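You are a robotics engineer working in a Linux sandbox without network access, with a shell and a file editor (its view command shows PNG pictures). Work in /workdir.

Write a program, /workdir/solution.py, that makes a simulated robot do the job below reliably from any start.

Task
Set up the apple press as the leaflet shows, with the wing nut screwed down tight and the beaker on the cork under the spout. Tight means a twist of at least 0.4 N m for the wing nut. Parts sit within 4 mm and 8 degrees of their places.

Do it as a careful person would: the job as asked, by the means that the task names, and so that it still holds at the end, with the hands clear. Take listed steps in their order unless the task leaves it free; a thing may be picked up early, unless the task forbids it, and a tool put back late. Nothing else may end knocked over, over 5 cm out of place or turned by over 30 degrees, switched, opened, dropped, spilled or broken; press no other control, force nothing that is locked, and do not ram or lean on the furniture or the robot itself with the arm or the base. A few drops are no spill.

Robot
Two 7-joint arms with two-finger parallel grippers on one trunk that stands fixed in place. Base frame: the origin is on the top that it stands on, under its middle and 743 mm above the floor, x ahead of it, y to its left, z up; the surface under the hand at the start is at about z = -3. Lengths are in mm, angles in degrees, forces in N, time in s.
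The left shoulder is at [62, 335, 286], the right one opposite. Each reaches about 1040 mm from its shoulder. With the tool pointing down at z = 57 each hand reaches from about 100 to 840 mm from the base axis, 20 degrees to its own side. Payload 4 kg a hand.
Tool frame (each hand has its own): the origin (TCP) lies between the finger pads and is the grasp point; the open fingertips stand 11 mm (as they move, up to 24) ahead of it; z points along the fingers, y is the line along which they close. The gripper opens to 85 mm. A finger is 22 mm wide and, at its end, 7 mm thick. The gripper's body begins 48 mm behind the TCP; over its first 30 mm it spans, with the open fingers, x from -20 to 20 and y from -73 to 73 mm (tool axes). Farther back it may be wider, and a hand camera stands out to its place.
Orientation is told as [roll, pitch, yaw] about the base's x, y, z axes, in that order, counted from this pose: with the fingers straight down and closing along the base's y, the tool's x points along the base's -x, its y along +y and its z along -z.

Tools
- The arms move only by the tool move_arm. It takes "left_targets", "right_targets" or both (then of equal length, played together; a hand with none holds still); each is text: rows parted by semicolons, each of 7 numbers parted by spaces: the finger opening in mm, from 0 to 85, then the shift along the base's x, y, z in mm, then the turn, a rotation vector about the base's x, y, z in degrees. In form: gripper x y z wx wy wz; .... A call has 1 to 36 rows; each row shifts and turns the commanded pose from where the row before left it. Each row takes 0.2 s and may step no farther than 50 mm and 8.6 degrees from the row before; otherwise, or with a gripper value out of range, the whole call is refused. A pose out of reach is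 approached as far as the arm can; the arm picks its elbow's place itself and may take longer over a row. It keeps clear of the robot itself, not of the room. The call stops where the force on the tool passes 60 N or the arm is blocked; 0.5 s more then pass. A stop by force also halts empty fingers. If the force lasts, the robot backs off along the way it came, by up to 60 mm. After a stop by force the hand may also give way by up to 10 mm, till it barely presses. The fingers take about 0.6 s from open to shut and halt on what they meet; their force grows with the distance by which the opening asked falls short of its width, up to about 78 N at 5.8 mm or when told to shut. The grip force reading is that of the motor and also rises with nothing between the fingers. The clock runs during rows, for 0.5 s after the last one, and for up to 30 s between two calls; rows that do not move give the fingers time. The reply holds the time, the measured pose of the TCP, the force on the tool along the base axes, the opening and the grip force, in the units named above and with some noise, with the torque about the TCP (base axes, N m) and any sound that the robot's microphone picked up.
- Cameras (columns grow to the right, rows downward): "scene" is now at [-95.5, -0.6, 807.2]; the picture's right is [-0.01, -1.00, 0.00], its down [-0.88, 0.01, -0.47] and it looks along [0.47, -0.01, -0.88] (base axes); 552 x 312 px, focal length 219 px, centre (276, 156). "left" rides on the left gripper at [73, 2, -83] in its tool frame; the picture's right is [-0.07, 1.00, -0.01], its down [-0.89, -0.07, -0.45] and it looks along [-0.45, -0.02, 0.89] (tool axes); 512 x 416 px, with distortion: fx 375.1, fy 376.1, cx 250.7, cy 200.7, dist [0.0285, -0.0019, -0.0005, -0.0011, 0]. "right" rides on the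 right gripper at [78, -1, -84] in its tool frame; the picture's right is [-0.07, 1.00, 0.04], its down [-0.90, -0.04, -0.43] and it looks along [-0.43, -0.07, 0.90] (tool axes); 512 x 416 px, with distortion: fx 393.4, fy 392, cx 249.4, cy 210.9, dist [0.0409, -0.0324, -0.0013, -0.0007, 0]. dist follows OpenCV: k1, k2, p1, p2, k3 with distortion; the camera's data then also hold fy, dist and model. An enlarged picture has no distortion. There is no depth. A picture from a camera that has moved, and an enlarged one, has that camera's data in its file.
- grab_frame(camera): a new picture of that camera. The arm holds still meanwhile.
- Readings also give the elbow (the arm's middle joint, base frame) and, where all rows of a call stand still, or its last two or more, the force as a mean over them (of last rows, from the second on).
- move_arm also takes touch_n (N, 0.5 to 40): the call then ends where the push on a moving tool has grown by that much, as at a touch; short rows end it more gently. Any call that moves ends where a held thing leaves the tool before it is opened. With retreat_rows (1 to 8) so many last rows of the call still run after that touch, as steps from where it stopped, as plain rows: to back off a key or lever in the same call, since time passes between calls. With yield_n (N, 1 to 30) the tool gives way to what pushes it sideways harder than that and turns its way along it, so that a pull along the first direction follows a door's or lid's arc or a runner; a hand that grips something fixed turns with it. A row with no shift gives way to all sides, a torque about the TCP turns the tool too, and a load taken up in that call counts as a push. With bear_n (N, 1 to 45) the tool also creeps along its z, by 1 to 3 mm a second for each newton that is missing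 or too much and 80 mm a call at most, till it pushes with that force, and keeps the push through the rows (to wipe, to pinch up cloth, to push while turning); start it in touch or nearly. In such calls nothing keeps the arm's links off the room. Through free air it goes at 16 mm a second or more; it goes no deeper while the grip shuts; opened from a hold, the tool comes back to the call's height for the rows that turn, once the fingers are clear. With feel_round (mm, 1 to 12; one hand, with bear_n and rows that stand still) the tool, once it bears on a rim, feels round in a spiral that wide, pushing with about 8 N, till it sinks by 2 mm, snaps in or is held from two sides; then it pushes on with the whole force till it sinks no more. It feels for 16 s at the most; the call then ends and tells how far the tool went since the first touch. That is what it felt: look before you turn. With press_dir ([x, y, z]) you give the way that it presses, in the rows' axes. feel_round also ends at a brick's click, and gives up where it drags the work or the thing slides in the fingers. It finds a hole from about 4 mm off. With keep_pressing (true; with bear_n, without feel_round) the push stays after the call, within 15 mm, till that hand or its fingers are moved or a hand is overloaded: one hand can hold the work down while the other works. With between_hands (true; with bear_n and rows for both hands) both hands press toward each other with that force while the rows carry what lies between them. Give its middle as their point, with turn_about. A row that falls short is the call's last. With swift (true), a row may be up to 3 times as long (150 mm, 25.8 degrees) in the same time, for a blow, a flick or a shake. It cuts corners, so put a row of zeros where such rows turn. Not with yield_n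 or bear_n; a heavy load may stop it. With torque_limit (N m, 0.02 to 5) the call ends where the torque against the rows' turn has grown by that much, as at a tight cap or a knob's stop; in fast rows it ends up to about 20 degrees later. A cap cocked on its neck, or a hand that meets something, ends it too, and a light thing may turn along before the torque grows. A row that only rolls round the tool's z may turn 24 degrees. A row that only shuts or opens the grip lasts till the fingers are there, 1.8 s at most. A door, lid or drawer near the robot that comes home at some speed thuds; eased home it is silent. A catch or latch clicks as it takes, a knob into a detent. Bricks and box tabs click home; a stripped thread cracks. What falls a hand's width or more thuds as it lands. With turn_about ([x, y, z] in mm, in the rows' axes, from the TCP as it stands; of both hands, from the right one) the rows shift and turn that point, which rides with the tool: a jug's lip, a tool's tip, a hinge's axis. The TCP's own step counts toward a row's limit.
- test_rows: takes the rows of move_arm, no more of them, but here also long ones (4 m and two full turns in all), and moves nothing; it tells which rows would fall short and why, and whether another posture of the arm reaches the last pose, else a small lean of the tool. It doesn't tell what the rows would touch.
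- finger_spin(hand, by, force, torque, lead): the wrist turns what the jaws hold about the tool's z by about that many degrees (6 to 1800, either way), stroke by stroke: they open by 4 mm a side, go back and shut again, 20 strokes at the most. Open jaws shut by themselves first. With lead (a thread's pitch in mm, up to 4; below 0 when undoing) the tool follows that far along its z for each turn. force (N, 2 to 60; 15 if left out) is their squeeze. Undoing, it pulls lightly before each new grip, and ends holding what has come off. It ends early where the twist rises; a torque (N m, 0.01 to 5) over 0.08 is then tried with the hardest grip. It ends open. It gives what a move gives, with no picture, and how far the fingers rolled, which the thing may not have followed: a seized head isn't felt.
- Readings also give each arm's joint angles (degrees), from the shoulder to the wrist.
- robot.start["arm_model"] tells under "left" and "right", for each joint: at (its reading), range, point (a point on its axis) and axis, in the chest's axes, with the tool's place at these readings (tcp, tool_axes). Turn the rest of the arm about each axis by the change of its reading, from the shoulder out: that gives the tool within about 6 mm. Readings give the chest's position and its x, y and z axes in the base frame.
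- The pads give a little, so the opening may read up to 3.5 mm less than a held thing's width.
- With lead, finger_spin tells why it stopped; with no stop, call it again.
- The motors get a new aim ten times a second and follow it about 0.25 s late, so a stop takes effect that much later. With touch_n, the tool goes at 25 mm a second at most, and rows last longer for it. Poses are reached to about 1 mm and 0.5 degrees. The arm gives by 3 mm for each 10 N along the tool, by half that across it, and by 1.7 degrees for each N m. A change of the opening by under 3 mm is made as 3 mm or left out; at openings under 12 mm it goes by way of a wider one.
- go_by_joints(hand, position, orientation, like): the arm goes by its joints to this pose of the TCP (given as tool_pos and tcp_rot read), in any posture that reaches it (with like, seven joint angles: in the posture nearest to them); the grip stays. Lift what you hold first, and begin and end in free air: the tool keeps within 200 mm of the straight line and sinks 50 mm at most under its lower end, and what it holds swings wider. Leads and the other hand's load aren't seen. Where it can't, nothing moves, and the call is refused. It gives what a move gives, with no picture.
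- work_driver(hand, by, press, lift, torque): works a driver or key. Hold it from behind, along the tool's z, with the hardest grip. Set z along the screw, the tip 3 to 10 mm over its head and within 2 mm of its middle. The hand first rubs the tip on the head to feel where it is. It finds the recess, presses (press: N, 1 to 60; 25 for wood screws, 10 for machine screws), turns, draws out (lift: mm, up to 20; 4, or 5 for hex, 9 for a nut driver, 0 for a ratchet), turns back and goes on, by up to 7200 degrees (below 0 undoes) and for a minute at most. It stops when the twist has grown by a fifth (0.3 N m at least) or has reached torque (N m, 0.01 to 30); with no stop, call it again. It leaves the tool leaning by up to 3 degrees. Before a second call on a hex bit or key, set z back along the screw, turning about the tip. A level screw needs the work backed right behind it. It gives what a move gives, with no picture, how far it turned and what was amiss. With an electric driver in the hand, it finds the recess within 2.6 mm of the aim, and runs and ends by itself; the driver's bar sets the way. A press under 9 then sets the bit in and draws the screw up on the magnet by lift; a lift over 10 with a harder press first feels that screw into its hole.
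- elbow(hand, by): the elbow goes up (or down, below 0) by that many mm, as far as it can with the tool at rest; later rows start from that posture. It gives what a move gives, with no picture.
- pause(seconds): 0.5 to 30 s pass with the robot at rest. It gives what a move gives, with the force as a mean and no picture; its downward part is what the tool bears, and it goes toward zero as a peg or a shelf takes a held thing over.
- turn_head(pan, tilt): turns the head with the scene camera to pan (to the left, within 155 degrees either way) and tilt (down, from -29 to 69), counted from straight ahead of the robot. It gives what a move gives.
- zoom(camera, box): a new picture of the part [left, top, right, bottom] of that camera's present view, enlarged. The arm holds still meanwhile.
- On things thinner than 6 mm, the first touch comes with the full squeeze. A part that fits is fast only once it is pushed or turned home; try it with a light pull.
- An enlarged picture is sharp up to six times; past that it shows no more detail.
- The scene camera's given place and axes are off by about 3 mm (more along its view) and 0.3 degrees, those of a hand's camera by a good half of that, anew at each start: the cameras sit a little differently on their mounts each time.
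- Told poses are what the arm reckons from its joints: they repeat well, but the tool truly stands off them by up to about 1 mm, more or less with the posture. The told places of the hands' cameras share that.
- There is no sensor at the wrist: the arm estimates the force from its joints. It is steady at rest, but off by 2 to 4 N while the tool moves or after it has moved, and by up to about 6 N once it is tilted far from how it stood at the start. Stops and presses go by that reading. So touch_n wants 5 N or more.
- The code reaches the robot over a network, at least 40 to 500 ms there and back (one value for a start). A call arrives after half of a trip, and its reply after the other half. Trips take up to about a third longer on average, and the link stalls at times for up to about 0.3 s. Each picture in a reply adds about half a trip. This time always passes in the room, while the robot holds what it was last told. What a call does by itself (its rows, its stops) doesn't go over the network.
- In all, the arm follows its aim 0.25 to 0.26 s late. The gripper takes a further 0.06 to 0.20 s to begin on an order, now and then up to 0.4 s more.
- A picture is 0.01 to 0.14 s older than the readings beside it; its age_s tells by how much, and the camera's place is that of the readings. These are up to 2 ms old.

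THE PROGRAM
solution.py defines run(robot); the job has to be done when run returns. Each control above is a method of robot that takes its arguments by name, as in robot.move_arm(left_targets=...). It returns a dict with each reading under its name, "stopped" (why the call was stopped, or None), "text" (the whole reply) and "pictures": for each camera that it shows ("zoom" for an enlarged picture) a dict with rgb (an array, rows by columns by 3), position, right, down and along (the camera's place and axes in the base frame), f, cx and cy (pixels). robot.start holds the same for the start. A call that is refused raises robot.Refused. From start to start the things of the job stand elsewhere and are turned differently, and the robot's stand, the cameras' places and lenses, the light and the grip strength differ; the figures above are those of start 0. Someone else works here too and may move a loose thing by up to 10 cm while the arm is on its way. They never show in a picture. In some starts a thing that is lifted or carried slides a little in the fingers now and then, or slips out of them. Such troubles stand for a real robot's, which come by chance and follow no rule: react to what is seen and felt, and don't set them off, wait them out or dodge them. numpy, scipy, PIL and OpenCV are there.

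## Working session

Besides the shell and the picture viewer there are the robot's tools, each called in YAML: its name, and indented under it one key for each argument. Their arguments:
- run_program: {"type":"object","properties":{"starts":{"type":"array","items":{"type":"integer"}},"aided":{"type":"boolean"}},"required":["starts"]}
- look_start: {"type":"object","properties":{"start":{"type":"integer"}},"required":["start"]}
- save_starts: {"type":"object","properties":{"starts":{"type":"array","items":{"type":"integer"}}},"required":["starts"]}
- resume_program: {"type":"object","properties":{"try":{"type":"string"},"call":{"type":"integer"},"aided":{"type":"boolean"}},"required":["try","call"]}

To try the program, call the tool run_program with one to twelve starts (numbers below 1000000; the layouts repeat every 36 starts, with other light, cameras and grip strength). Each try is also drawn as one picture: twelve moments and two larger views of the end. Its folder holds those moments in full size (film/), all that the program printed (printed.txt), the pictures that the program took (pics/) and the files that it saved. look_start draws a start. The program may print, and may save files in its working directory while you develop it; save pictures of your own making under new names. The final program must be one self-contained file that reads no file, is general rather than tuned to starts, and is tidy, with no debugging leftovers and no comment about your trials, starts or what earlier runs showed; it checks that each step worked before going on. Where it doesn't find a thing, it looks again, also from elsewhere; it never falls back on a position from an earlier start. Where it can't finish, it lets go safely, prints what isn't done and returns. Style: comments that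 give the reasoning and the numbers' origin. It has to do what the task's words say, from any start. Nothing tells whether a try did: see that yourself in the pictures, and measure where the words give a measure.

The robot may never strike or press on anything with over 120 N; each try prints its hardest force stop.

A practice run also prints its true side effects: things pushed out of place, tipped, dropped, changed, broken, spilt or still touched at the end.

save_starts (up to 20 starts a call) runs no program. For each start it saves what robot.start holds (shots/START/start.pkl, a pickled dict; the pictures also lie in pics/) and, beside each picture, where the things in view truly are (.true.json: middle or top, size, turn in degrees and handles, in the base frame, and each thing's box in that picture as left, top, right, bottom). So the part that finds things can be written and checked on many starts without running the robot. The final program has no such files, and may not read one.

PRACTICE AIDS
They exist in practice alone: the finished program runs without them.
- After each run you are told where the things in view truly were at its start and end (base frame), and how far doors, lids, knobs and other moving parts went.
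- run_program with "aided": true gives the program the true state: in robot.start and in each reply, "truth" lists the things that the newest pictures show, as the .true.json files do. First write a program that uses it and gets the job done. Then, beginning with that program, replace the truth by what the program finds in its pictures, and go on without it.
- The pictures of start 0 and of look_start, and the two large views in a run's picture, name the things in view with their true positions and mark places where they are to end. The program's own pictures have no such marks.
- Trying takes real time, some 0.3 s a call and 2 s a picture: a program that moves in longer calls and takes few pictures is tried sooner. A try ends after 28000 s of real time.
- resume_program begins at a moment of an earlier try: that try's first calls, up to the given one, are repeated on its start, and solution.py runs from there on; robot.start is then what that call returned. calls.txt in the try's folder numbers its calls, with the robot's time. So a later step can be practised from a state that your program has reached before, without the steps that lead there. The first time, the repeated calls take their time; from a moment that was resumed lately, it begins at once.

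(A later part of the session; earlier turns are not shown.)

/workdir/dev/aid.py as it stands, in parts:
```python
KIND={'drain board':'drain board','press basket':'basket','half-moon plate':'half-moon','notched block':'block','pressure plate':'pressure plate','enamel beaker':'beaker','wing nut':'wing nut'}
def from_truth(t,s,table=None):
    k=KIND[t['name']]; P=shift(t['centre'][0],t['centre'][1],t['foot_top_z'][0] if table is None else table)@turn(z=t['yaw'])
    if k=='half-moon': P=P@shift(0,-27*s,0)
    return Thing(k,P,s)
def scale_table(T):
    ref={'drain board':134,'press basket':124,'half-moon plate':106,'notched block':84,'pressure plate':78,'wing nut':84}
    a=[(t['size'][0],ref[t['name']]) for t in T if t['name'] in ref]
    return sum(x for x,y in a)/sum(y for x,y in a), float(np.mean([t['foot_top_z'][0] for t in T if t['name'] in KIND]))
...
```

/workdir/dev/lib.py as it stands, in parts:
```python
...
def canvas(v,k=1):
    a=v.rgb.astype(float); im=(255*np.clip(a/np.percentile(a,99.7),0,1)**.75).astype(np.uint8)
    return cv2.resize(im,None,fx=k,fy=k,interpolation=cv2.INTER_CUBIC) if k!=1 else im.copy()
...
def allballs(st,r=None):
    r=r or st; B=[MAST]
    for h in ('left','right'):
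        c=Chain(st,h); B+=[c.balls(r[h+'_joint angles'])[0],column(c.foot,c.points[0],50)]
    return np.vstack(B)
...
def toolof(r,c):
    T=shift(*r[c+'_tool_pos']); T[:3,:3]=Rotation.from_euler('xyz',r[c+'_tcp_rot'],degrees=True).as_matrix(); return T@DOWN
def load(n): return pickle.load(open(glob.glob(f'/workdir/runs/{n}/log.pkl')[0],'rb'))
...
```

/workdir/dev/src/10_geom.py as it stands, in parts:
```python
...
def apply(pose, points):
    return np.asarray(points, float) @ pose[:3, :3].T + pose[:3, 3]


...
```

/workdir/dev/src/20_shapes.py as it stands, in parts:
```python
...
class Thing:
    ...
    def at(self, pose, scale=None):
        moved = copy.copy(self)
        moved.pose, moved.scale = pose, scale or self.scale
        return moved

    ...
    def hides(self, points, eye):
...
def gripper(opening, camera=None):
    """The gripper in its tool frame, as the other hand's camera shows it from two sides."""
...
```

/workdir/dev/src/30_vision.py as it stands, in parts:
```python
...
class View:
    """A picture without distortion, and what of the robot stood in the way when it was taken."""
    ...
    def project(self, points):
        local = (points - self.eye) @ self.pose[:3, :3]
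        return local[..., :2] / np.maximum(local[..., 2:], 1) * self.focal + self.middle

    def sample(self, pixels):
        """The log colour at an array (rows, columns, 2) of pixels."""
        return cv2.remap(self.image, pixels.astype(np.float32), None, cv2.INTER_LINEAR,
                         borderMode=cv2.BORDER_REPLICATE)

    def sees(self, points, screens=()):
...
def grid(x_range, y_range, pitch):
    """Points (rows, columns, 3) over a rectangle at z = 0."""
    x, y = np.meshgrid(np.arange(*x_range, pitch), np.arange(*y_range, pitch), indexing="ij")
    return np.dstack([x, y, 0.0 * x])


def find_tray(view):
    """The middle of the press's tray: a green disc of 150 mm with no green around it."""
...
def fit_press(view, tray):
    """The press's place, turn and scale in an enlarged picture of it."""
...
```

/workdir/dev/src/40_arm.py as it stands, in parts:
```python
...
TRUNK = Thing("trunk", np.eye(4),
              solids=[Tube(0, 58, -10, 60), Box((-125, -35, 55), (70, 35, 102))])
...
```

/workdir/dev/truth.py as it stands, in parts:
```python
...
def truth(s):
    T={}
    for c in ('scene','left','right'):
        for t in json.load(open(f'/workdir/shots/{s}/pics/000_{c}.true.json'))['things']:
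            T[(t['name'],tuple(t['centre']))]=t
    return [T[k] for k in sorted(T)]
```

```bash
cd /workdir/dev && cat mock.py tplan.py survey_prog.py x2.py; ls ../runs | head -80; ls ../shots | wc -l
```

```text
from lib import *
class Mock:
    def __init__(s,st): s.start=st
def setq(arm,q):
    P=arm.chain.forward(q)[0][0]; r=arm.readings; h=arm.side
    r[h+'_joint angles']=q; r[h+'_tool_pos']=P[:3,3]; r[h+'_tcp_rot']=Rotation.from_matrix((P@DOWN)[:3,:3]).as_euler('xyz',degrees=True); arm.aim=P
N=[0,0]
def swing(arm,q): N[0]+=1; N[1]+=np.abs(q-arm.posture).max(); setq(arm,q)
Arm.swing=swing
def setup(n):
    st=shot(n); T=truth(n); s,table=scale_table(T); rd=dict(st); arms=[Arm(Mock(st),rd,h) for h in ('left','right')]
    st2=shot(46) if n==10 else st
    v=View('scene',st2['pictures']['scene'],balls=allballs(st2)); press,_=fit_press(v,find_tray(v)); press.pose[2,3]=table; press.scale=s
    R=Planner(arms); R.press=press; R.fixtures=true_fixtures(T,press); R.loose=[from_truth(t,s,table) for t in T if t['name'] in KIND]
    return R,arms,press,s
from mock import *
def do(R,p,L,seats):
    a=L.arm; R.make_way(R.other(a),a.balls(L.postures).reshape(-1,4)); R.travel(a,L.postures[0]); setq(a,L.postures[-1]); a.held=p.at(inverse(L.grasp.pose)); R.loose.remove(p)
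    M=R.placing(a,a.held,L.grasp,seats)
    if not M: raise Trouble('noplace')
    R.make_way(R.other(a),a.balls(M.postures).reshape(-1,4)); R.travel(a,M.postures[0]); setq(a,M.postures[-1])
    P=M.poses[2]@a.held.pose; a.held=None; return p.at(P)
for n in map(int,sys.argv[1:]):
    t0=time.time(); N[:]=0,0
    R,arms,press,s=setup(n); out=[]
    for kind,seats in seat_list(press):
        while seats:
            c=[p for p in R.loose if p.kind==kind]
            if not c: R.fitted.append(Thing(kind,seats.pop(),s)); continue
            for p in c:
                L=R.choose(p,seats)
                if L: break
            try:
                if not L:
                    L,spot=R.relay(p,seats)
                    if not L: raise Trouble('noplan')
                    out.append('R%.1f/%.0f'%(L.grasp.cost,L.cost)); p=do(R,p,L,[spot]); R.loose.append(p); L=R.choose(p,seats)
                    if not L: raise Trouble('noplan2')
                q=do(R,p,L,seats); R.fitted.append(q)
                seats.pop(int(np.argmin([norm(p.at(x).centre-q.centre) for x in seats])))
                out.append('%s%.1f'%(kind[:2],L.grasp.cost))
            except Trouble as e:
                out.append('**%s %s %s**'%(kind,e,p.centre[:2].round()))
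                for a in arms: a.held=None
                if p in R.loose: R.loose.remove(p)
                R.fitted.append(p.at(seats.pop()))
    print(n,' '.join(out),'hops',N[0],'cpu %.0f'%(time.time()-t0),flush=True)
import collections
import copy
import functools
import itertools

import cv2
import numpy as np
from scipy import ndimage
from scipy.spatial.transform import Rotation

# --------------------------------------------------------------------------------------
# Geometry. Lengths are in mm, angles in degrees; a pose is a 4 x 4 matrix.
# --------------------------------------------------------------------------------------


def shift(x=0.0, y=0.0, z=0.0):
    pose = np.eye(4)
    pose[:3, 3] = x, y, z
    return pose


def turn(x=0.0, y=0.0, z=0.0):
    """The pose that turns by this rotation vector."""
    pose = np.eye(4)
    pose[:3, :3] = cv2.Rodrigues(np.radians([x, y, z]))[0]
    return pose


def inverse(pose):
    return np.linalg.inv(pose)


def apply(pose, points):
    return np.asarray(points, float) @ pose[:3, :3].T + pose[:3, 3]


def norm(vectors):
    return np.sqrt(np.sum(np.square(vectors), axis=-1))


def wrap(angle, period=360):
    return (angle + period / 2) % period - period / 2


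def yaw_of(pose):
    return np.degrees(np.arctan2(pose[1, 0], pose[0, 0]))


def tilt_of(pose):
    return np.degrees(np.arccos(np.clip(pose[2, 2], -1, 1)))


def step_between(a, b):
    """The shift and the rotation vector, in base axes, that lead from pose a to pose b."""
    spin = Rotation.from_matrix(b[:3, :3] @ a[:3, :3].T).as_rotvec(degrees=True)
    return b[:3, 3] - a[:3, 3], spin


def stepped(pose, move, spin=(0, 0, 0)):
    """The pose shifted, and turned about its own origin, in base axes."""
    out = turn(*spin) @ pose
    out[:3, 3] = pose[:3, 3] + move
    return out


def slab(start, ray, low, high):
    """The stretch of t over which start + t * ray lies between low and high."""
    ray = np.where(np.abs(ray) < 1e-9, 1e-9, ray)
    a, b = (low - start) / ray, (high - start) / ray
    return np.minimum(a, b), np.maximum(a, b)


def line_samples(a, b):
    """Points along an edge with its direction; the rounded corners are left out."""
    a, b = np.array(a, float), np.array(b, float)
    length = norm(b - a)
    count = int(np.clip(length // 3, 1, 30))
    along = (np.arange(count) + 1.0) / (count + 1)
    return np.c_[a + along[:, None] * (b - a), np.tile((b - a) / length, (count, 1))]


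class Box:
    """A solid between two corners."""

    def __init__(self, low, high):
        self.low, self.high = np.minimum(low, high) * 1.0, np.maximum(low, high) * 1.0
        self.corners = np.array(list(itertools.product(*zip(self.low, self.high))))
        self.rims = np.vstack([line_samples(a, b)
                               for a, b in itertools.combinations(self.corners, 2)
                               if np.count_nonzero(a != b) == 1])

    def edges(self, eye):
        return self.rims

    def distance(self, points):
        out = np.maximum(self.low - points, points - self.high)
        return norm(np.maximum(out, 0)) + np.minimum(out.max(axis=-1), 0)

    def hides(self, points, eye):
        enter, leave = slab(points, eye - points, self.low + GRAZE, self.high - GRAZE)
        return np.maximum(enter.max(axis=1), 0) < np.minimum(leave.min(axis=1), 1)


class Tube:
    """An upright disc or ring; with y_from, only the part beyond that y."""

    def __init__(self, inner, outer, bottom, top, centre=(0, 0), y_from=-1e6):
        self.inner, self.outer, self.bottom, self.top = inner, outer, bottom, top
        self.centre, self.y_from = np.array([*centre, 0.0]), y_from
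        rims = []
        for z, radius in itertools.product((bottom, top), (inner, outer)):
            if radius:
                a = np.linspace(0, 2 * np.pi, int(np.clip(2 * radius, 28, 90)), endpoint=False)
                ring = np.c_[radius * np.cos(a), radius * np.sin(a), 0 * a + z,
                             -np.sin(a), np.cos(a), 0 * a]
                rims.append(ring[ring[:, 1] > y_from])
        if y_from > -outer:
            rims += [line_samples((side * inner, y_from, z), (side * outer, y_from, z))
                     for side in (-1, 1) for z in (bottom, top)]
        self.rims = np.vstack(rims) + np.r_[self.centre, 0, 0, 0]

    def edges(self, eye):
        """The rims, and the two upright lines where the wall turns away from the eye."""
        to_eye = (eye - self.centre)[:2]
        half = np.arccos(min(1.0, self.outer / norm(to_eye)))
        out = [self.rims]
        for a in np.arctan2(to_eye[1], to_eye[0]) + np.array([-half, half]):
            x, y = self.centre[:2] + self.outer * np.array([np.cos(a), np.sin(a)])
            if half > 0.5 and y > self.y_from:
                out.append(line_samples((x, y, self.bottom), (x, y, self.top)))
        return np.vstack(out)

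    def distance(self, points):
        radius, z = norm((points - self.centre)[..., :2]), points[..., 2]
        side = np.maximum(radius - self.outer, self.y_from - points[..., 1])
        if self.inner:
            side = np.maximum(side, self.inner - radius)
        up = np.maximum(self.bottom - z, z - self.top)
        return (np.hypot(np.maximum(side, 0), np.maximum(up, 0))
                + np.minimum(np.maximum(side, up), 0))

    def hides(self, points, eye):
        start, ray = points - self.centre, eye - points
        a = np.sum(ray[:, :2] ** 2, axis=1) + 1e-9
        b = np.sum(ray[:, :2] * start[:, :2], axis=1)
        c = np.sum(start[:, :2] ** 2, axis=1)

        def within(radius):
            root = np.sqrt(np.maximum(b * b - a * (c - radius ** 2), 0))
            return (-b - root) / a, (-b + root) / a

        spans = np.array([slab(start[:, 2], ray[:, 2], self.bottom + GRAZE, self.top - GRAZE),
                          slab(start[:, 1], ray[:, 1], self.y_from + GRAZE, 1e6),
                          within(self.outer - GRAZE)])
        enter = np.maximum(spans[:, 0].max(axis=0), 0)
        leave = np.minimum(spans[:, 1].min(axis=0), 1)
        bore = within(self.inner and self.inner + GRAZE)
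        return (enter < leave) & ((enter < bore[0]) | (leave > bore[1]))


GRAZE = 0.05   # a line of sight may graze a solid this deep, so that no edge hides itself


# --------------------------------------------------------------------------------------
# The kit and the hand as solids. The kit's sizes were measured in enlarged pictures from
# several sides, at scale 1; the whole kit may be some percent larger or smaller. Each
# part's origin is on its underside. The press's origin is on the table under the spindle,
# with x along the spout; a half-moon's origin is the middle of its circle.
# --------------------------------------------------------------------------------------

TRAY_FLOOR, TRAY_RIM, SPINDLE_TOP = 82, 94, 246
CORK_X, CORK_TOP = 118, 13

SOLIDS = {
    "press": [Box((-90, -84.5, 0), (164.5, 84.5, 12)),                  # base board
              Tube(0, 33, 12.7, CORK_TOP, centre=(CORK_X, 0)),
              Tube(0, 71.1, 77, TRAY_FLOOR), Tube(71, 75, 77, TRAY_RIM),
              Box((75, -11, 72), (106, 11, 87)),                        # spout
              Tube(0, 7, TRAY_FLOOR, 216), Tube(0, 5.7, 216, 243),      # shank and thread
              Tube(0, 4.8, 243, SPINDLE_TOP)],                          # plain tip
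    "drain board": [Tube(13.9, 67, 0, 8), Tube(8, 14, 0, 19), Tube(8, 11, 19, 22)],
    "basket": [Tube(55, 61, 0, 70), Tube(15.5, 55.1, 0, 54)],           # staves and pulp
    "half-moon": [Tube(9, 53, 0, 9.6, y_from=1), Box((-38, 14, 9.5), (38, 34, 23.5))],
    "block": [Box((-42, -10, 0), (42, 10, 20))],
    "pressure plate": [Tube(15.9, 39, 0, 6), Tube(8, 16, 0, 20)],
    "wing nut": [Tube(6.3, 13, 0, 19.5), Box((12.3, -4.4, 4.7), (41.5, 4.4, 23)),
                 Box((-12.3, -4.4, 4.7), (-41.5, 4.4, 23))],
    "beaker": [Tube(25.7, 28, 0, 51.5), Tube(0, 25.8, 0, 3)],
}


class Thing:
    """Solids at a pose and a scale."""

    def __init__(self, kind, pose, scale=1.0, solids=None):
        self.kind, self.pose, self.scale = kind, pose, scale
        self.solids = solids or SOLIDS[kind]
        self.outline = np.vstack([solid.rims[:, :3] for solid in self.solids])
        self.middle = (self.outline.min(axis=0) + self.outline.max(axis=0)) / 2
        self.reach = norm(self.outline - self.middle).max()

    @property
    def frame(self):
        return self.pose * [self.scale, self.scale, self.scale, 1]

    @property
    def centre(self):
        return apply(self.frame, self.middle)

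    @property
    def radius(self):
        return self.reach * self.scale

    @property
    def points(self):
        return apply(self.frame, self.outline)

    def at(self, pose, scale=None):
        moved = copy.copy(self)
        moved.pose, moved.scale = pose, scale or self.scale
        return moved

    def distance(self, points):
        local = apply(inverse(self.frame), points)
        return self.scale * np.min([solid.distance(local) for solid in self.solids], axis=0)

    def gap_to(self, other, far=30.0):
        """The free gap to another thing, below 0 where they overlap and `far` at the most."""
        gap = far
        if norm(self.centre - other.centre) < self.radius + other.radius + far:
            for a, b in ((self, other), (other, self)):
                points = a.points
                near = points[norm(points - b.centre) < b.radius + far]
                gap = min(gap, b.distance(near).min(initial=far))
        return gap

    def hides(self, points, eye):
        hidden = np.zeros(len(points), bool)
        near = balls_hide(np.r_[self.centre, self.radius + 2][None], points, eye)
        if near.any():
            back = inverse(self.frame)
            local, eye = apply(back, points[near]), apply(back, eye)
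            hidden[near] = np.any([solid.hides(local, eye) for solid in self.solids], axis=0)
        return hidden

    def edges(self, eye):
        """Edge points and directions, in the thing's own frame, that face this eye."""
        eye = apply(inverse(self.frame), eye)
        edges = np.vstack([solid.edges(eye) for solid in self.solids])
        return edges[~np.any([solid.hides(edges[:, :3], eye) for solid in self.solids], axis=0)]


def balls_hide(balls, points, eye):
    """Which points lie behind any of the balls (rows of x, y, z, radius)."""
    rays, centres = points - eye, balls[:, :3] - eye
    square = np.sum(rays ** 2, axis=1)[:, None]
    dots = rays @ centres.T
    t = np.clip(dots / square, 0, 1)
    miss = np.sum(centres ** 2, axis=1) - 2 * t * dots + t * t * square
    return (miss < balls[:, 3] ** 2).any(axis=1)


def fingertip(opening):
    """How far the tips stand ahead of the TCP: each finger swings on a link of 57 mm."""
    return np.sqrt(57.15 ** 2 - (opening / 2 - 5) ** 2) - 32.4


PAD_HALF, PAD_LENGTH, PAD_THICK, PAD_RUBBER = 11, 37.5, 6.65, 1.55


@functools.lru_cache(maxsize=None)
def gripper(opening, camera=None):
    """The gripper in its tool frame, as the other hand's camera shows it from two sides."""
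    y, tip = opening / 2, fingertip(opening)
    solids = [Box((-20, -73, -100), (20, 73, -48)), Tube(0, 39, -170, -100),
              Box((-55, -18, -126), (-31, 18, -84))]                    # plug housing
    for side in (-1, 1):
        solids += [Box((-PAD_HALF, side * y, tip - PAD_LENGTH),
                       (PAD_HALF, side * (y + PAD_THICK), tip)),
                   Box((-7.5, side * (y + 6), tip - 40), (7.5, side * (y + 12.5), tip - 5)),
                   Box((-14, side * y, tip - 56), (14, side * (y + 31), tip - 38)),
                   Box((-18, side * y, -60), (18, side * min(73, y + 46), tip - 53))]
    if camera:
        x, y, z = camera
        solids += [Box((x - 16, y - 18, z - 34), (x + 26, y + 18, z + 8)),
                   Box((35, -12, -134), (x, 12, z - 16)),               # its bracket
                   Box((35, -50, -170), (80, 50, -138))]                # the wrist's housing
    return Thing("hand", np.eye(4), solids=solids)


# --------------------------------------------------------------------------------------
# Measuring in pictures: a thing's edges are laid over the picture and moved until they
# lie on its steps of colour. Steps are taken between logarithms, so that neither the
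# light nor a colour cast matters.
# --------------------------------------------------------------------------------------

CLEAR_STEP = 0.04   # a step of log colour per pixel that stands out of the cameras' grain


class View:
    """A picture without distortion, and what of the robot stood in the way when it was taken."""

    def __init__(self, camera, picture, error=(0, 0, 0), balls=None, hands=()):
< truncated lines 351-413 >
...elf.peaks = self.strength * (steps >= ndimage.maximum_filter1d(steps, 5, axis=1))

    def nearest(self, width):
        """For each edge point, the offset and the weight of the best step near it."""
        width = max(width * self.per_mm, 1.0)
        score = self.peaks * np.exp(-0.5 * (self.offsets / width) ** 2)
        return self.offsets[score.argmax(axis=1)], score.max(axis=1)

    def votes(self, changes, width):
        """How well the edges would lie on steps after each of these parameter changes."""
        width = 2 * max(width * self.per_mm, 1.0)
        bell = np.exp(-0.5 * (np.arange(-int(2 * width), int(2 * width) + 1) / width) ** 2)
        spread = np.exp(ndimage.grey_dilation(np.log(self.peaks + 0.02),
                                              structure=np.log(bell)[None], mode="nearest"))
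        rows = np.arange(0, self.count, 1 + self.count // 250)
        columns = 2 * (changes @ self.slopes[rows].T - self.offsets[0]) + 0.5
        columns = np.clip(columns, 0, len(self.offsets) - 1).astype(int)
        return spread[rows, columns].mean(axis=1) * self.count


Fit = collections.namedtuple("Fit", "x support share probes")


def fit(views, models, spread, search=None, start=None):
    """Finds the parameters x that lay the models' edges on the pictures.

    A model is (place, screens): place(x, view) gives the thing, and the screens may hide it.
    `spread` is how far each parameter is expected to be from 0. A wide random search over
    `search` comes first, because an edge easily locks on to its neighbour; least squares
    follow. Support is the mean weight of the edges (0 to 1), share the part of them in sight.
    """
    spread = np.array(spread, float)
    search = spread if search is None else np.array(search, float)
    x = np.zeros(len(spread)) if start is None else np.array(start, float)
    random = np.random.default_rng(0)

    def probe(reach):
        probes = [Probe(view, place, x, screens, reach)
                  for view in views for place, screens in models]
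        return [p for p in probes if p.count]

    for part in (1.0, 0.4) if search.any() else ():
        probes = probe(4 * part * search.max())
        if probes:
            draws = np.vstack([np.zeros(len(x)), random.normal(size=(2500, len(x)))])
            changes = draws * search * part
            votes = sum(p.votes(changes, 0.2 * part * search.max()) for p in probes)
            x = x + changes[np.argmax(votes * (1 - 0.01 * norm(draws * (search > 0)) ** 2))]
    for width in (1.0, 0.7, 0.5, 0.4, 0.4):
        probes = probe(3 * width)
        if not probes:
            return Fit(x, 0.0, 0.0, [])
        matrix, pull = np.diag(spread ** -2.0), -x / spread ** 2
        for p in probes:
            offset, weight = p.nearest(width)
            # An edge point is good to a pixel, and to 0.6 mm for the sake of the bevels.
            weight = weight / (1 + (0.6 * p.per_mm) ** 2)
            matrix += p.slopes.T @ (p.slopes * weight[:, None])
            pull += p.slopes.T @ (offset * weight)
        x = x + np.linalg.solve(matrix, pull)
    support = np.concatenate([p.nearest(0.6)[1] for p in probes]).mean()
    return Fit(x, support, max(p.share for p in probes), probes)


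def grid(x_range, y_range, pitch):
    """Points (rows, columns, 3) over a rectangle at z = 0."""
    x, y = np.meshgrid(np.arange(*x_range, pitch), np.arange(*y_range, pitch), indexing="ij")
    return np.dstack([x, y, 0.0 * x])


def find_tray(view):
    """The middle of the press's tray: a green disc of 150 mm with no green around it."""
    points = grid((-200, 950), (-800, 800), 5) + [0, 0, TRAY_FLOOR]
    seen = view.sees(points.reshape(-1, 3)).reshape(points.shape[:2])
    if not seen.any():
        return None
    colour = view.sample(view.project(points))
    green = colour[..., 1] - colour[..., 0]
    green = np.clip((green - np.median(green[seen]) - 0.15) / 0.2, 0, 1) * seen
    radius = norm(grid((-110, 111), (-110, 111), 5))
    disc, ring = radius < 70, (radius > 88) & (radius < 110)
    score = cv2.filter2D(green, -1, disc / disc.sum() - ring / ring.sum())
    return points.reshape(-1, 3)[score.argmax()] if score.max() > 0.3 else None


def fit_press(view, tray):
    """The press's place, turn and scale in an enlarged picture of it."""
    found = []
    for scale in (0.94, 1.0, 1.06):
        # Up or down the line of sight to the tray at this scale; then all the way round.
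        ray = tray - view.eye
        x, y, _ = view.eye + ray * (scale * 86 + TABLE_GUESS - view.eye[2]) / ray[2]
        bowl = Thing("press", shift(x, y, TABLE_GUESS), scale, SOLIDS["press"][2:4])
        result = fit([view], [(sized(bowl), ())], (6, 6, 1e-3, 2))
        found.append((result.support, sized(bowl)(result.x, view)))
    bowl = max(found, key=lambda item: item[0])[1]
    board = Thing("press", bowl.pose, bowl.scale, [SOLIDS["press"][k] for k in (0, 1, 4)])
    scores = []
    for yaw in range(0, 360, 2):
        p = Probe(view, sized(board), np.array([0, 0, yaw, 0.0]), [bowl], 6)
        scores.append(p.nearest(2)[1].sum() / (p.count + 40) if p.count else 0)
    press = Thing("press", bowl.pose @ turn(z=2 * np.argmax(scores)), bowl.scale)
    result = fit([view], [(sized(press), ())], (2, 2, 2, 1))
    return sized(press)(result.x, view), result


TABLE_GUESS = -3.0   # the task's height of the table, till it is measured


def sized(thing):
    """A model that slides (x, y), turns (yaw) and grows (percent) on the table."""
    return lambda x, view: thing.at(stepped(thing.pose, (x[0], x[1], 0), (0, 0, x[2])),
                                    thing.scale * (1 + x[3] / 100))


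def upright(thing):
    """A model that shifts (x, y, z) and turns about the vertical."""
    return lambda x, view: thing.at(stepped(thing.pose, x[:3], (0, 0, x[3])))


# --------------------------------------------------------------------------------------
# The arms' kinematics. The robot does not keep its links off the room, so the program
# picks every posture itself and checks it first, with the arm as a string of balls.
# --------------------------------------------------------------------------------------

DOWN = np.diag([-1.0, 1, -1, 1])   # the tool's axes at roll = pitch = yaw = 0
JOINT_MARGIN = 2.0                 # degrees kept from each joint's end

# Balls in the tool frame that enclose the fingers, gripper, camera and wrist housing.
HAND_BALLS = np.array([[0, -28, -2, 30], [0, 28, -2, 30], [0, -40, -62, 44], [0, 40, -62, 44],
                       [-10, 0, -115, 52], [80, 0, -98, 32], [55, -25, -153, 36],
                       [55, 25, -153, 36], [0, 0, -185, 43], [0, 0, -230, 43]], float)
# Balls on the links: from which joint to which, how far between them, how far along the
# first one's axis (the joints' housings stand out sideways), and the radius.
LINK_BALLS = np.array([[0, 1, 0.5, 0, 50], [1, 3, 0, -25, 52], [1, 3, 0, 25, 52]]
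                      + [[1, 3, t, 0, r] for t, r in zip(np.arange(1, 8) / 8,
                                                         (66, 60, 52, 50, 52, 60, 66))]
                      + [[3, 5, 0, -25, 52], [3, 5, 0, 25, 52]]
                      + [[3, 5, t, 0, r] for t, r in zip(np.arange(1, 7) / 7,
                                                         (66, 60, 50, 44, 44, 52))]
                      + [[5, 6, 0, -20, 44], [5, 6, 0, 20, 44], [5, 6, 0.25, 0, 52]])
FOREARM = 13   # the first of the balls beyond the elbow


def column(bottom, top, radius):
    """Balls along a line."""
    count = int(norm(np.subtract(top, bottom)) / radius * 1.3) + 2
    return np.c_[np.linspace(bottom, top, count), np.full(count, radius)]


class Chain:
    """One arm's joints, from robot.start["arm_model"]; postures come in rows of seven."""

    def __init__(self, start, side):
        model = start["arm_model"][side]
        chest = shift(*start["chest position"])
        chest[:3, :3] = np.transpose(start["chest axes"])
        self.at, self.ends = np.array(model["at"]), np.transpose(model["range"])
        self.points = apply(chest, model["point"])
        self.axes = np.array(model["axis"]) @ chest[:3, :3].T
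        self.axes /= norm(self.axes)[:, None]
        self.cross = np.array([np.cross(np.eye(3), axis) for axis in self.axes])
        self.tcp = apply(chest, model["tcp"])
        self.tool = Rotation.from_matrix(
            chest[:3, :3] @ np.transpose(model["tool_axes"])).as_matrix()
        self.foot = self.points[0] * [1, 1, 0]

    def forward(self, postures):
        """The tool poses, and a point on and the direction of each joint's axis."""
        angles = np.radians(np.atleast_2d(postures) - self.at)[:, :, None, None]
        count = len(angles)
        turns = (np.eye(3) + np.sin(angles) * self.cross
                 + (1 - np.cos(angles)) * (self.cross @ self.cross))
        rotation, offset = np.tile(np.eye(3), (count, 1, 1)), np.zeros((count, 3))
        points, axes = np.empty((2, count, 7, 3))
        for j in range(7):
            points[:, j], axes[:, j] = rotation @ self.points[j] + offset, rotation @ self.axes[j]
            rotation = rotation @ turns[:, j]
            offset = points[:, j] - rotation @ self.points[j]
        poses = np.tile(np.eye(4), (count, 1, 1))
        poses[:, :3, :3], poses[:, :3, 3] = rotation @ self.tool, rotation @ self.tcp + offset
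        return poses, points, axes

    def solve(self, seeds, poses, rounds=40, margin=JOINT_MARGIN):
        """Damped least squares from each seed; also which seeds arrived.

        It takes the least joint motion, as the arm itself does when it follows rows.
        """
        postures = np.array(np.atleast_2d(seeds), float)
        poses = np.broadcast_to(poses, (len(postures), 4, 4))
        busy = np.arange(len(postures))
        for _ in range(rounds):
            tools, points, axes = self.forward(postures[busy])
            turns = poses[busy, :3, :3] @ tools[:, :3, :3].transpose(0, 2, 1)
            # 300 mm weigh as much as a radian.
            error = np.c_[(poses[busy, :3, 3] - tools[:, :3, 3]) / 300,
                          Rotation.from_matrix(turns).as_rotvec()]
            on = norm(error) > 5e-4
            busy, error = busy[on], error[on]
            if not len(busy):
                break
            slopes = np.dstack([np.cross(axes, tools[:, None, :3, 3] - points) / 300, axes])[on]
            damping = (1e-4 + 0.02 * norm(error))[:, None, None] * np.eye(6)
            step = (slopes @ np.linalg.solve(slopes.transpose(0, 2, 1) @ slopes + damping,
                                             error[..., None]))[..., 0]
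            step /= np.maximum(1, 2 * np.abs(step).max(axis=1, keepdims=True))
            postures[busy] = np.clip(postures[busy] + np.degrees(step),
                                     self.ends[0] + margin, self.ends[1] - margin)
        return postures, ~np.isin(np.arange(len(postures)), busy)

    def balls(self, postures, carried=HAND_BALLS):
        """The balls (posture, ball, 4) of the links and of what the tool carries."""
        tools, points, axes = self.forward(postures)
        a, b = LINK_BALLS[:, 0].astype(int), LINK_BALLS[:, 1].astype(int)
        links = (points[:, a] + LINK_BALLS[:, 2:3] * (points[:, b] - points[:, a])
                 + LINK_BALLS[:, 3:4] * axes[:, a])
        hand = carried[:, :3] @ tools[:, :3, :3].transpose(0, 2, 1) + tools[:, None, :3, 3]
        radii = np.r_[LINK_BALLS[:, 4], carried[:, 3]]
        return np.dstack([np.hstack([links, hand]), np.tile(radii, (len(tools), 1))])


# The trunk: a drum and a plate at the origin, and the head's mast, which leans back.
TRUNK = Thing("trunk", np.eye(4),
              solids=[Tube(0, 58, -10, 60), Box((-125, -35, 55), (70, 35, 102))])
MAST = column((-10, 0, 100), (-150, 0, 740), 32)
import pickle
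def run(robot):
    st=robot.start; log={'start':st,'pics':[]}; last=st
    def allballs():
        B=[MAST]
        for h in ('left','right'):
            c=Chain(st,h); B+=[c.balls(last[h+'_joint angles'])[0],column(c.foot,c.points[0],50)]
        return np.vstack(B)
    v=View('scene',st['pictures']['scene'],balls=allballs())
    def zoom(name,v,box):
        box=np.clip(box,0,np.r_[v.size,v.size])
        p=robot.zoom(camera=v.camera,box=[float(b) for b in box])['pictures']['zoom']
        log['pics'].append((name,v.camera,p,{k:x for k,x in last.items() if k!='pictures'})); return View(v.camera,p,balls=allballs())
    def box(v,P): u=v.project(P); return np.r_[u.min(0),u.max(0)]
    tray=find_tray(v)
    z=zoom('press',v,box(v,tray+np.array([[-190,0,-80],[190,0,-80],[0,190,-80],[0,-190,-80],[0,0,190]])))
    press,r=fit_press(z,tray)
    b=np.clip(box(v,apply(press.pose,grid((-600,601),(-380,381),20).reshape(-1,3))),0,np.r_[v.size,v.size])
    w=(b[2:]-b[:2])/2+12
    for x in (b[0],b[2]-w[0]):
        for y in (b[1],b[3]-w[1]): zoom('tile',v,[x,y,x+w[0],y+w[1]])
    rows='30 0 0 0 0 0 0;'*3+'30 0 0 0 0 0 0'
    last=robot.move_arm(left_targets=rows,right_targets=rows)
    for h in ('left','right'):
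        hv=View(h,st['pictures'][h]); zoom('wide',hv,[0,0,512,416])
        T=shift(*last[h+'_tool_pos'])@DOWN
        zoom('pads',hv,box(hv,apply(T,Box((-14,-25,-16),(14,25,28)).corners)))
    pickle.dump(log,open('log.pkl','wb'))

def work(robot):
    J=Eyes(robot); a=J.arms[1]; s=0.975; home=a.pose
    def B():
        J.look(a); t=[t for t in robot.truth if t['name']=='press basket'][0]; return t
    t=B(); d=home[:2,3]-t['centre'][:2]; y=home[:2,1]*np.sign(home[:2,1]@d); yaw=np.degrees(np.arctan2(y[1],y[0]))-90
    end=-np.sign((turn(z=-yaw)@home)[0,2])
    for lean,roll,z in ((40,0,0),(28,0,0),(10,0,0),(28,15,0),(28,25,0),(28,-12,0)):
        t=B(); P=shift(*t['centre'][:2],-10)@turn(z=yaw); an=np.radians(lean); w=7+22*np.sin(np.radians(abs(roll)))
        G=P@shift(0,58*s,63*s)@turn(x=-roll)@shift(end*(2-11*np.cos(an)),0,-9*s+11*np.sin(an))@turn(z=90-90*end)@turn(y=lean)@DOWN@turn(z=180)@shift(z=-fingertip(7))
        a.move(stepped(G,30*UP)); a.grip(w+8); a.move(stepped(G,-10*UP),pace=4,touch_n=6); say('==',lean,roll,'touch',(a.pose[2,3]-G[2,3]).round(1))
        a.move(stepped(a.aim,(0.5+4*np.sin(np.radians(abs(roll))))*UP)); a.grip(0); H=a.aim
        a.move(stepped(H,45*UP),pace=5); t=B(); say('  lifted',t['centre'],t['tilt'],t['foot_top_z'])
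        a.move(stepped(H,80*UP),stepped(H,45*UP),pace=40); t=B(); say('  shaken',t['centre'],t['tilt'],t['foot_top_z'])
        a.move(H,pace=4,touch_n=14); a.grip(30); a.move(stepped(H,40*UP))
def run(robot):
    try: work(resumed(Spy(robot)))
    except Exception: say(traceback.format_exc())
    dump()
002_start1
004_start1
005_start1
007_start8
008_start8
009_start8
010_start8
011_start0
011_start1
011_start10
011_start11
011_start2
011_start3
011_start4
011_start5
011_start6
011_start7
011_start8
011_start9
012_start13
012_start22
012_start6
013_start13
013_start22
013_start6
014_start6
56
```

```bash
cd /workdir/dev && cat mont.py truth.py && cat > t1.py <<'E'
from lib import *
ims=[]
for n in (0,4,7,11):
    L=load(f'011_start{n}'); st=L['start']; B=allballs(st)
    vs=[View(c,p,balls=B,hands=[TRUNK]) for nm,c,p,r in L['pics'] if nm=='tile']
    z=[View(c,p,balls=B) for nm,c,p,r in L['pics'] if nm=='press'][0]
    v0=View('scene',st['pictures']['scene'],balls=B)
    print(n,[v.size for v in vs],[round(v.focal) for v in vs], z.size, z.focal)
    ims.append(canvas(v0,1.7))
im=np.vstack([np.hstack(ims[:2]),np.hstack(ims[2:])]); cv2.imwrite('/tmp/a.png',im[...,::-1])
E
export OMP_NUM_THREADS=1 OPENBLAS_NUM_THREADS=1; python3 t1.py
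```

```text
import sys,numpy as np
from PIL import Image,ImageDraw
def mont(files,out,cols=3,scale=1.0,gam=False):
    ims=[]
    for f in files:
        im=Image.open(f).convert('RGB') if isinstance(f,str) else Image.fromarray(f)
        if gam:
            a=np.array(im).astype(float); a=a/np.percentile(a,99.5); im=Image.fromarray((np.clip(a,0,1)**0.7*255).astype(np.uint8))
        if scale!=1: im=im.resize((int(im.width*scale),int(im.height*scale)),Image.LANCZOS)
        if isinstance(f,str): ImageDraw.Draw(im).text((2,2),f[-28:],fill=(0,255,255))
        ims.append(im)
    w=max(i.width for i in ims);h=max(i.height for i in ims)
    rows=-(-len(ims)//cols)
    M=Image.new('RGB',(w*min(cols,len(ims)),h*rows))
    for k,i in enumerate(ims): M.paste(i,((k%cols)*w,(k//cols)*h))
    M.save(out)
if __name__=='__main__':
    a=sys.argv[1:]
    g='-g' in a
    if g: a.remove('-g')
    mont(a[3:],a[0],int(a[1]),float(a[2]),g)
import json,pickle,numpy as np
def truth(s):
    T={}
    for c in ('scene','left','right'):
        for t in json.load(open(f'/workdir/shots/{s}/pics/000_{c}.true.json'))['things']:
            T[(t['name'],tuple(t['centre']))]=t
    return [T[k] for k in sorted(T)]
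0 [array([552, 312]), array([552, 312]), array([552, 312]), array([552, 312])] [618, 617, 618, 617] [552 312] 796.3
4 [array([552, 312]), array([552, 312]), array([552, 312]), array([552, 312])] [625, 625, 625, 625] [552 312] 794.9
7 [array([552, 312]), array([552, 312]), array([552, 312]), array([552, 312])] [639, 639, 639, 639] [552 312] 796.6
11 [array([552, 312]), array([552, 312]), array([552, 312]), array([552, 312])] [506, 506, 506, 506] [552 312] 819.7
```

View /tmp/a.png

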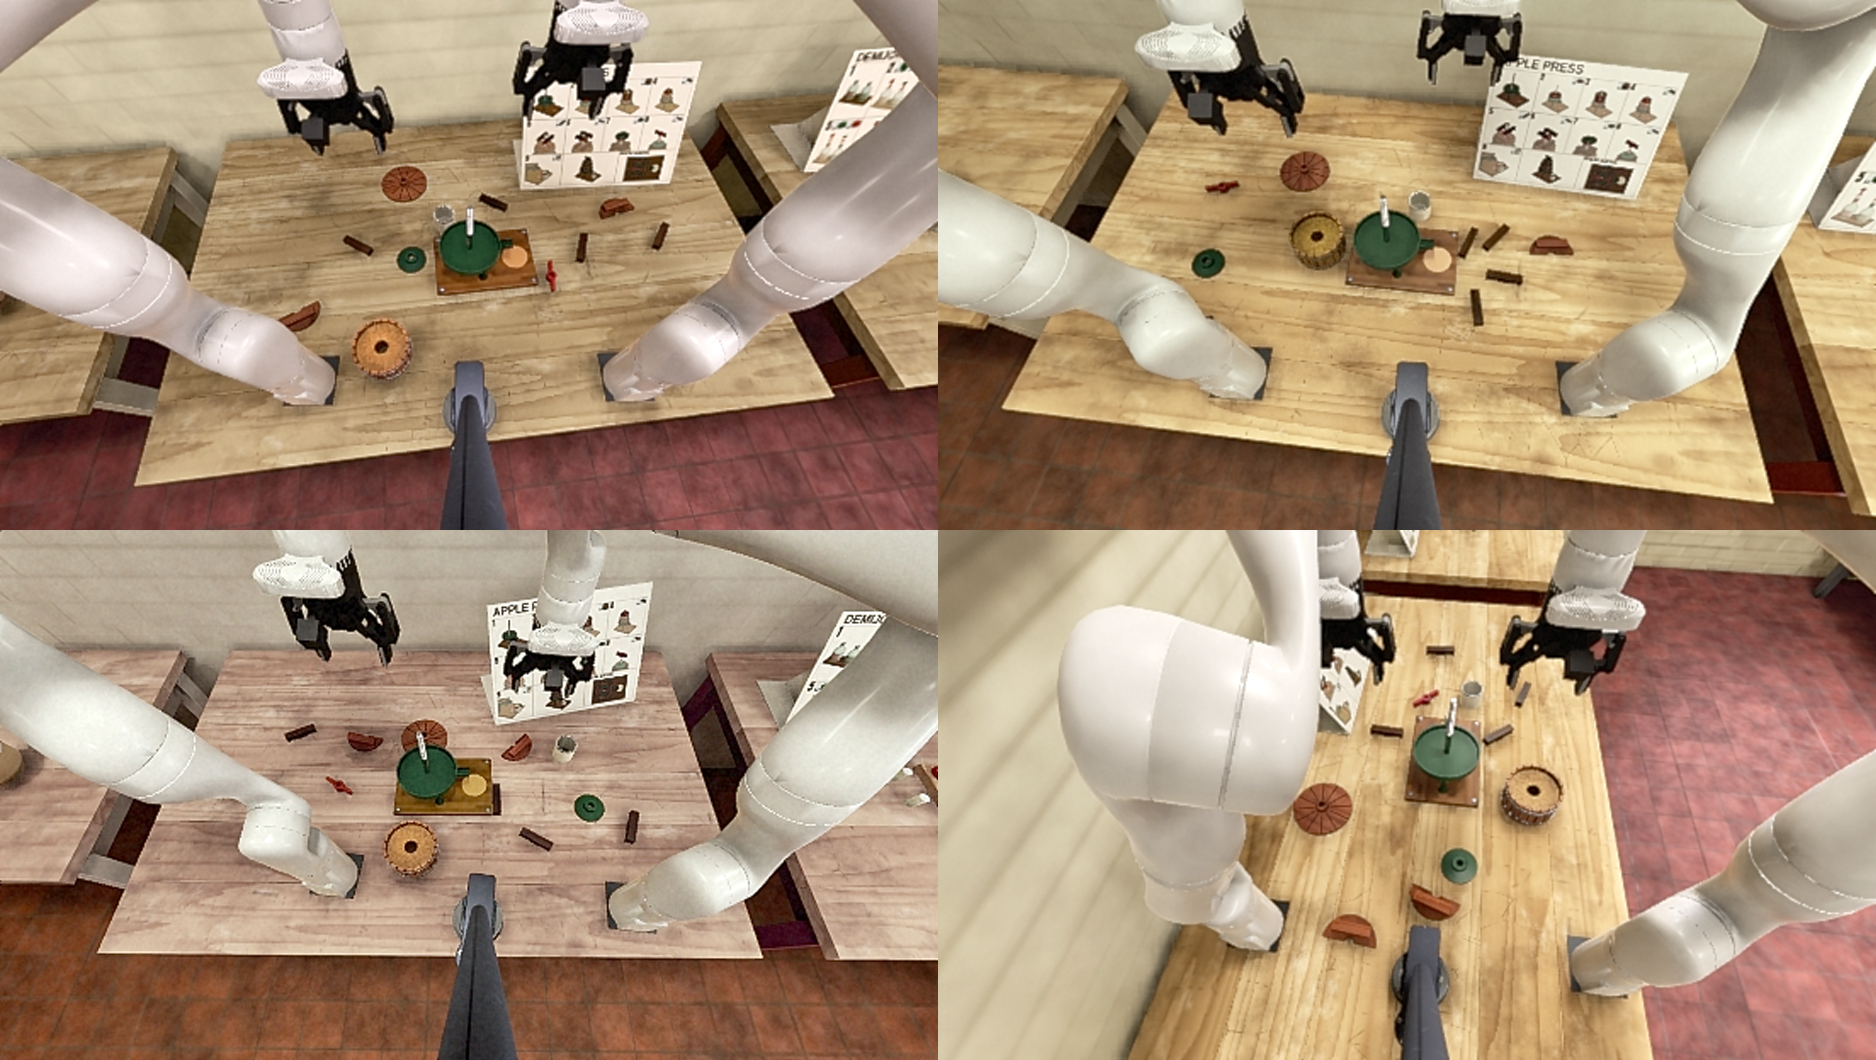

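```bash
cd /workdir/dev && cat > t2.py <<'E'
from lib import *
D=collections.defaultdict(list)
def feat(c): return np.stack([c.mean(-1),c[...,0]-c[...,1],c[...,1]-c[...,2]],-1)
def do(v,parts,press,tag):
    G=apply(press.pose,grid((-500,501),(-280,201),12)); ok=v.sees(G.reshape(-1,3),[press]); 
    if ok.sum()<30: return
    tb=np.median(feat(v.sample(v.project(G))).reshape(-1,3)[ok],0); D['table',tag].append(np.r_[0,tb[1:],0,0,0,tb[1:]])
    for p in parts:
        u=v.project(p.points); lo,hi=u.min(0),u.max(0)
        if (lo<0).any() or (hi>v.size).any() or v.sees(p.points,[press]).mean()<.98: continue
        U=np.dstack(np.meshgrid(np.linspace(lo[0],hi[0],30),np.linspace(lo[1],hi[1],30)))
        P=apply(v.pose,np.dstack([(U-v.middle)/v.focal,np.ones((30,30))])*2000)
        m=p.hides(P.reshape(-1,3),v.eye).reshape(30,30); m=ndimage.binary_erosion(m)
        f=feat(v.sample(U))[m]-[tb[0],0,0]
        D[p.kind,tag].append(np.r_[np.median(f,0),f.std(0),tb[1:]])
for n in range(12):
    L=load(f'011_start{n}'); st=L['start']; B=allballs(st); T=truth(n); s,table=scale_table(T)
    parts=[from_truth(t,s,table) for t in T if t['name'] in KIND]
    z=[View(c,p,balls=B) for nm,c,p,r in L['pics'] if nm=='press'][0]; press,_=fit_press(z,find_tray(z))
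    for nm,c,p,r in L['pics']:
        if nm=='tile': do(View(c,p,balls=B,hands=[TRUNK]),parts,press,'tile')
        if nm=='wide': do(View(c,p,hands=[gripper(30).at(toolof(r,c))]),parts,press,'hand')
for k in sorted(D):
    a=np.array(D[k]); print('%-26s'%str(k),len(a),'mean',a[:,:3].mean(0),'sd',a[:,:3].std(0),'within',a[:,3:6].mean(0),'min',a[:,:3].min(0),'max',a[:,:3].max(0))
E
export OMP_NUM_THREADS=1 OPENBLAS_NUM_THREADS=1; python3 t2.py
```

```text
('basket', 'hand')         4 mean [-0.3   0.27  0.53] sd [0.14 0.01 0.1 ] within [0.42 0.06 0.11] min [-0.46  0.26  0.39] max [-0.08  0.28  0.68]
('basket', 'tile')         10 mean [-0.2   0.36  0.64] sd [0.11 0.06 0.11] within [0.38 0.08 0.14] min [-0.47  0.27  0.42] max [-0.09  0.45  0.78]
('beaker', 'hand')         14 mean [-0.24  0.09  0.21] sd [0.15 0.04 0.05] within [0.32 0.04 0.05] min [-0.53  0.03  0.09] max [-0.01  0.14  0.29]
('beaker', 'tile')         13 mean [-0.13  0.12  0.19] sd [0.16 0.04 0.05] within [0.29 0.04 0.07] min [-0.43  0.06  0.11] max [0.11 0.23 0.33]
('block', 'hand')          24 mean [-1.1   0.36  0.29] sd [0.27 0.09 0.11] within [0.21 0.06 0.08] min [-1.49  0.22  0.05] max [-0.64  0.49  0.49]
('block', 'tile')          47 mean [-1.15  0.4   0.32] sd [0.18 0.07 0.1 ] within [0.31 0.07 0.08] min [-1.46  0.28  0.13] max [-0.71  0.56  0.51]
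('drain board', 'hand')    10 mean [-0.61  0.58  0.42] sd [0.16 0.09 0.1 ] within [0.21 0.05 0.05] min [-0.96  0.45  0.29] max [-0.37  0.71  0.63]
('drain board', 'tile')    9 mean [-0.67  0.6   0.44] sd [0.16 0.09 0.11] within [0.23 0.07 0.07] min [-0.96  0.46  0.33] max [-0.41  0.74  0.69]
('half-moon', 'hand')      10 mean [-0.79  0.63  0.41] sd [0.22 0.11 0.13] within [0.25 0.07 0.07] min [-1.09  0.39  0.27] max [-0.48  0.79  0.64]
('half-moon', 'tile')      23 mean [-0.79  0.62  0.42] sd [0.17 0.09 0.14] within [0.3  0.1  0.09] min [-1.15  0.4   0.13] max [-0.52  0.81  0.6 ]
('pressure plate', 'hand') 7 mean [-0.92 -0.32  0.3 ] sd [0.16 0.05 0.09] within [0.25 0.08 0.05] min [-1.13 -0.38  0.14] max [-0.68 -0.22  0.41]
('pressure plate', 'tile') 13 mean [-0.96 -0.33  0.33] sd [0.15 0.08 0.08] within [0.28 0.13 0.07] min [-1.21 -0.47  0.21] max [-0.65 -0.23  0.47]
('table', 'hand')          24 mean [0.   0.22 0.42] sd [0.   0.06 0.18] within [0. 0. 0.] min [0.   0.11 0.15] max [0.   0.34 0.82]
('table', 'tile')          48 mean [0.   0.24 0.43] sd [0.   0.06 0.18] within [0. 0. 0.] min [0.   0.13 0.17] max [0.   0.36 0.88]
('wing nut', 'hand')       6 mean [-0.82  1.12  0.18] sd [0.25 0.09 0.2 ] within [0.29 0.22 0.11] min [-1.22  0.99 -0.14] max [-0.41  1.24  0.43]
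('wing nut', 'tile')       14 mean [-0.79  1.    0.19] sd [0.17 0.18 0.19] within [0.36 0.29 0.14] min [-1.08  0.81 -0.12] max [-0.45  1.43  0.57]
```

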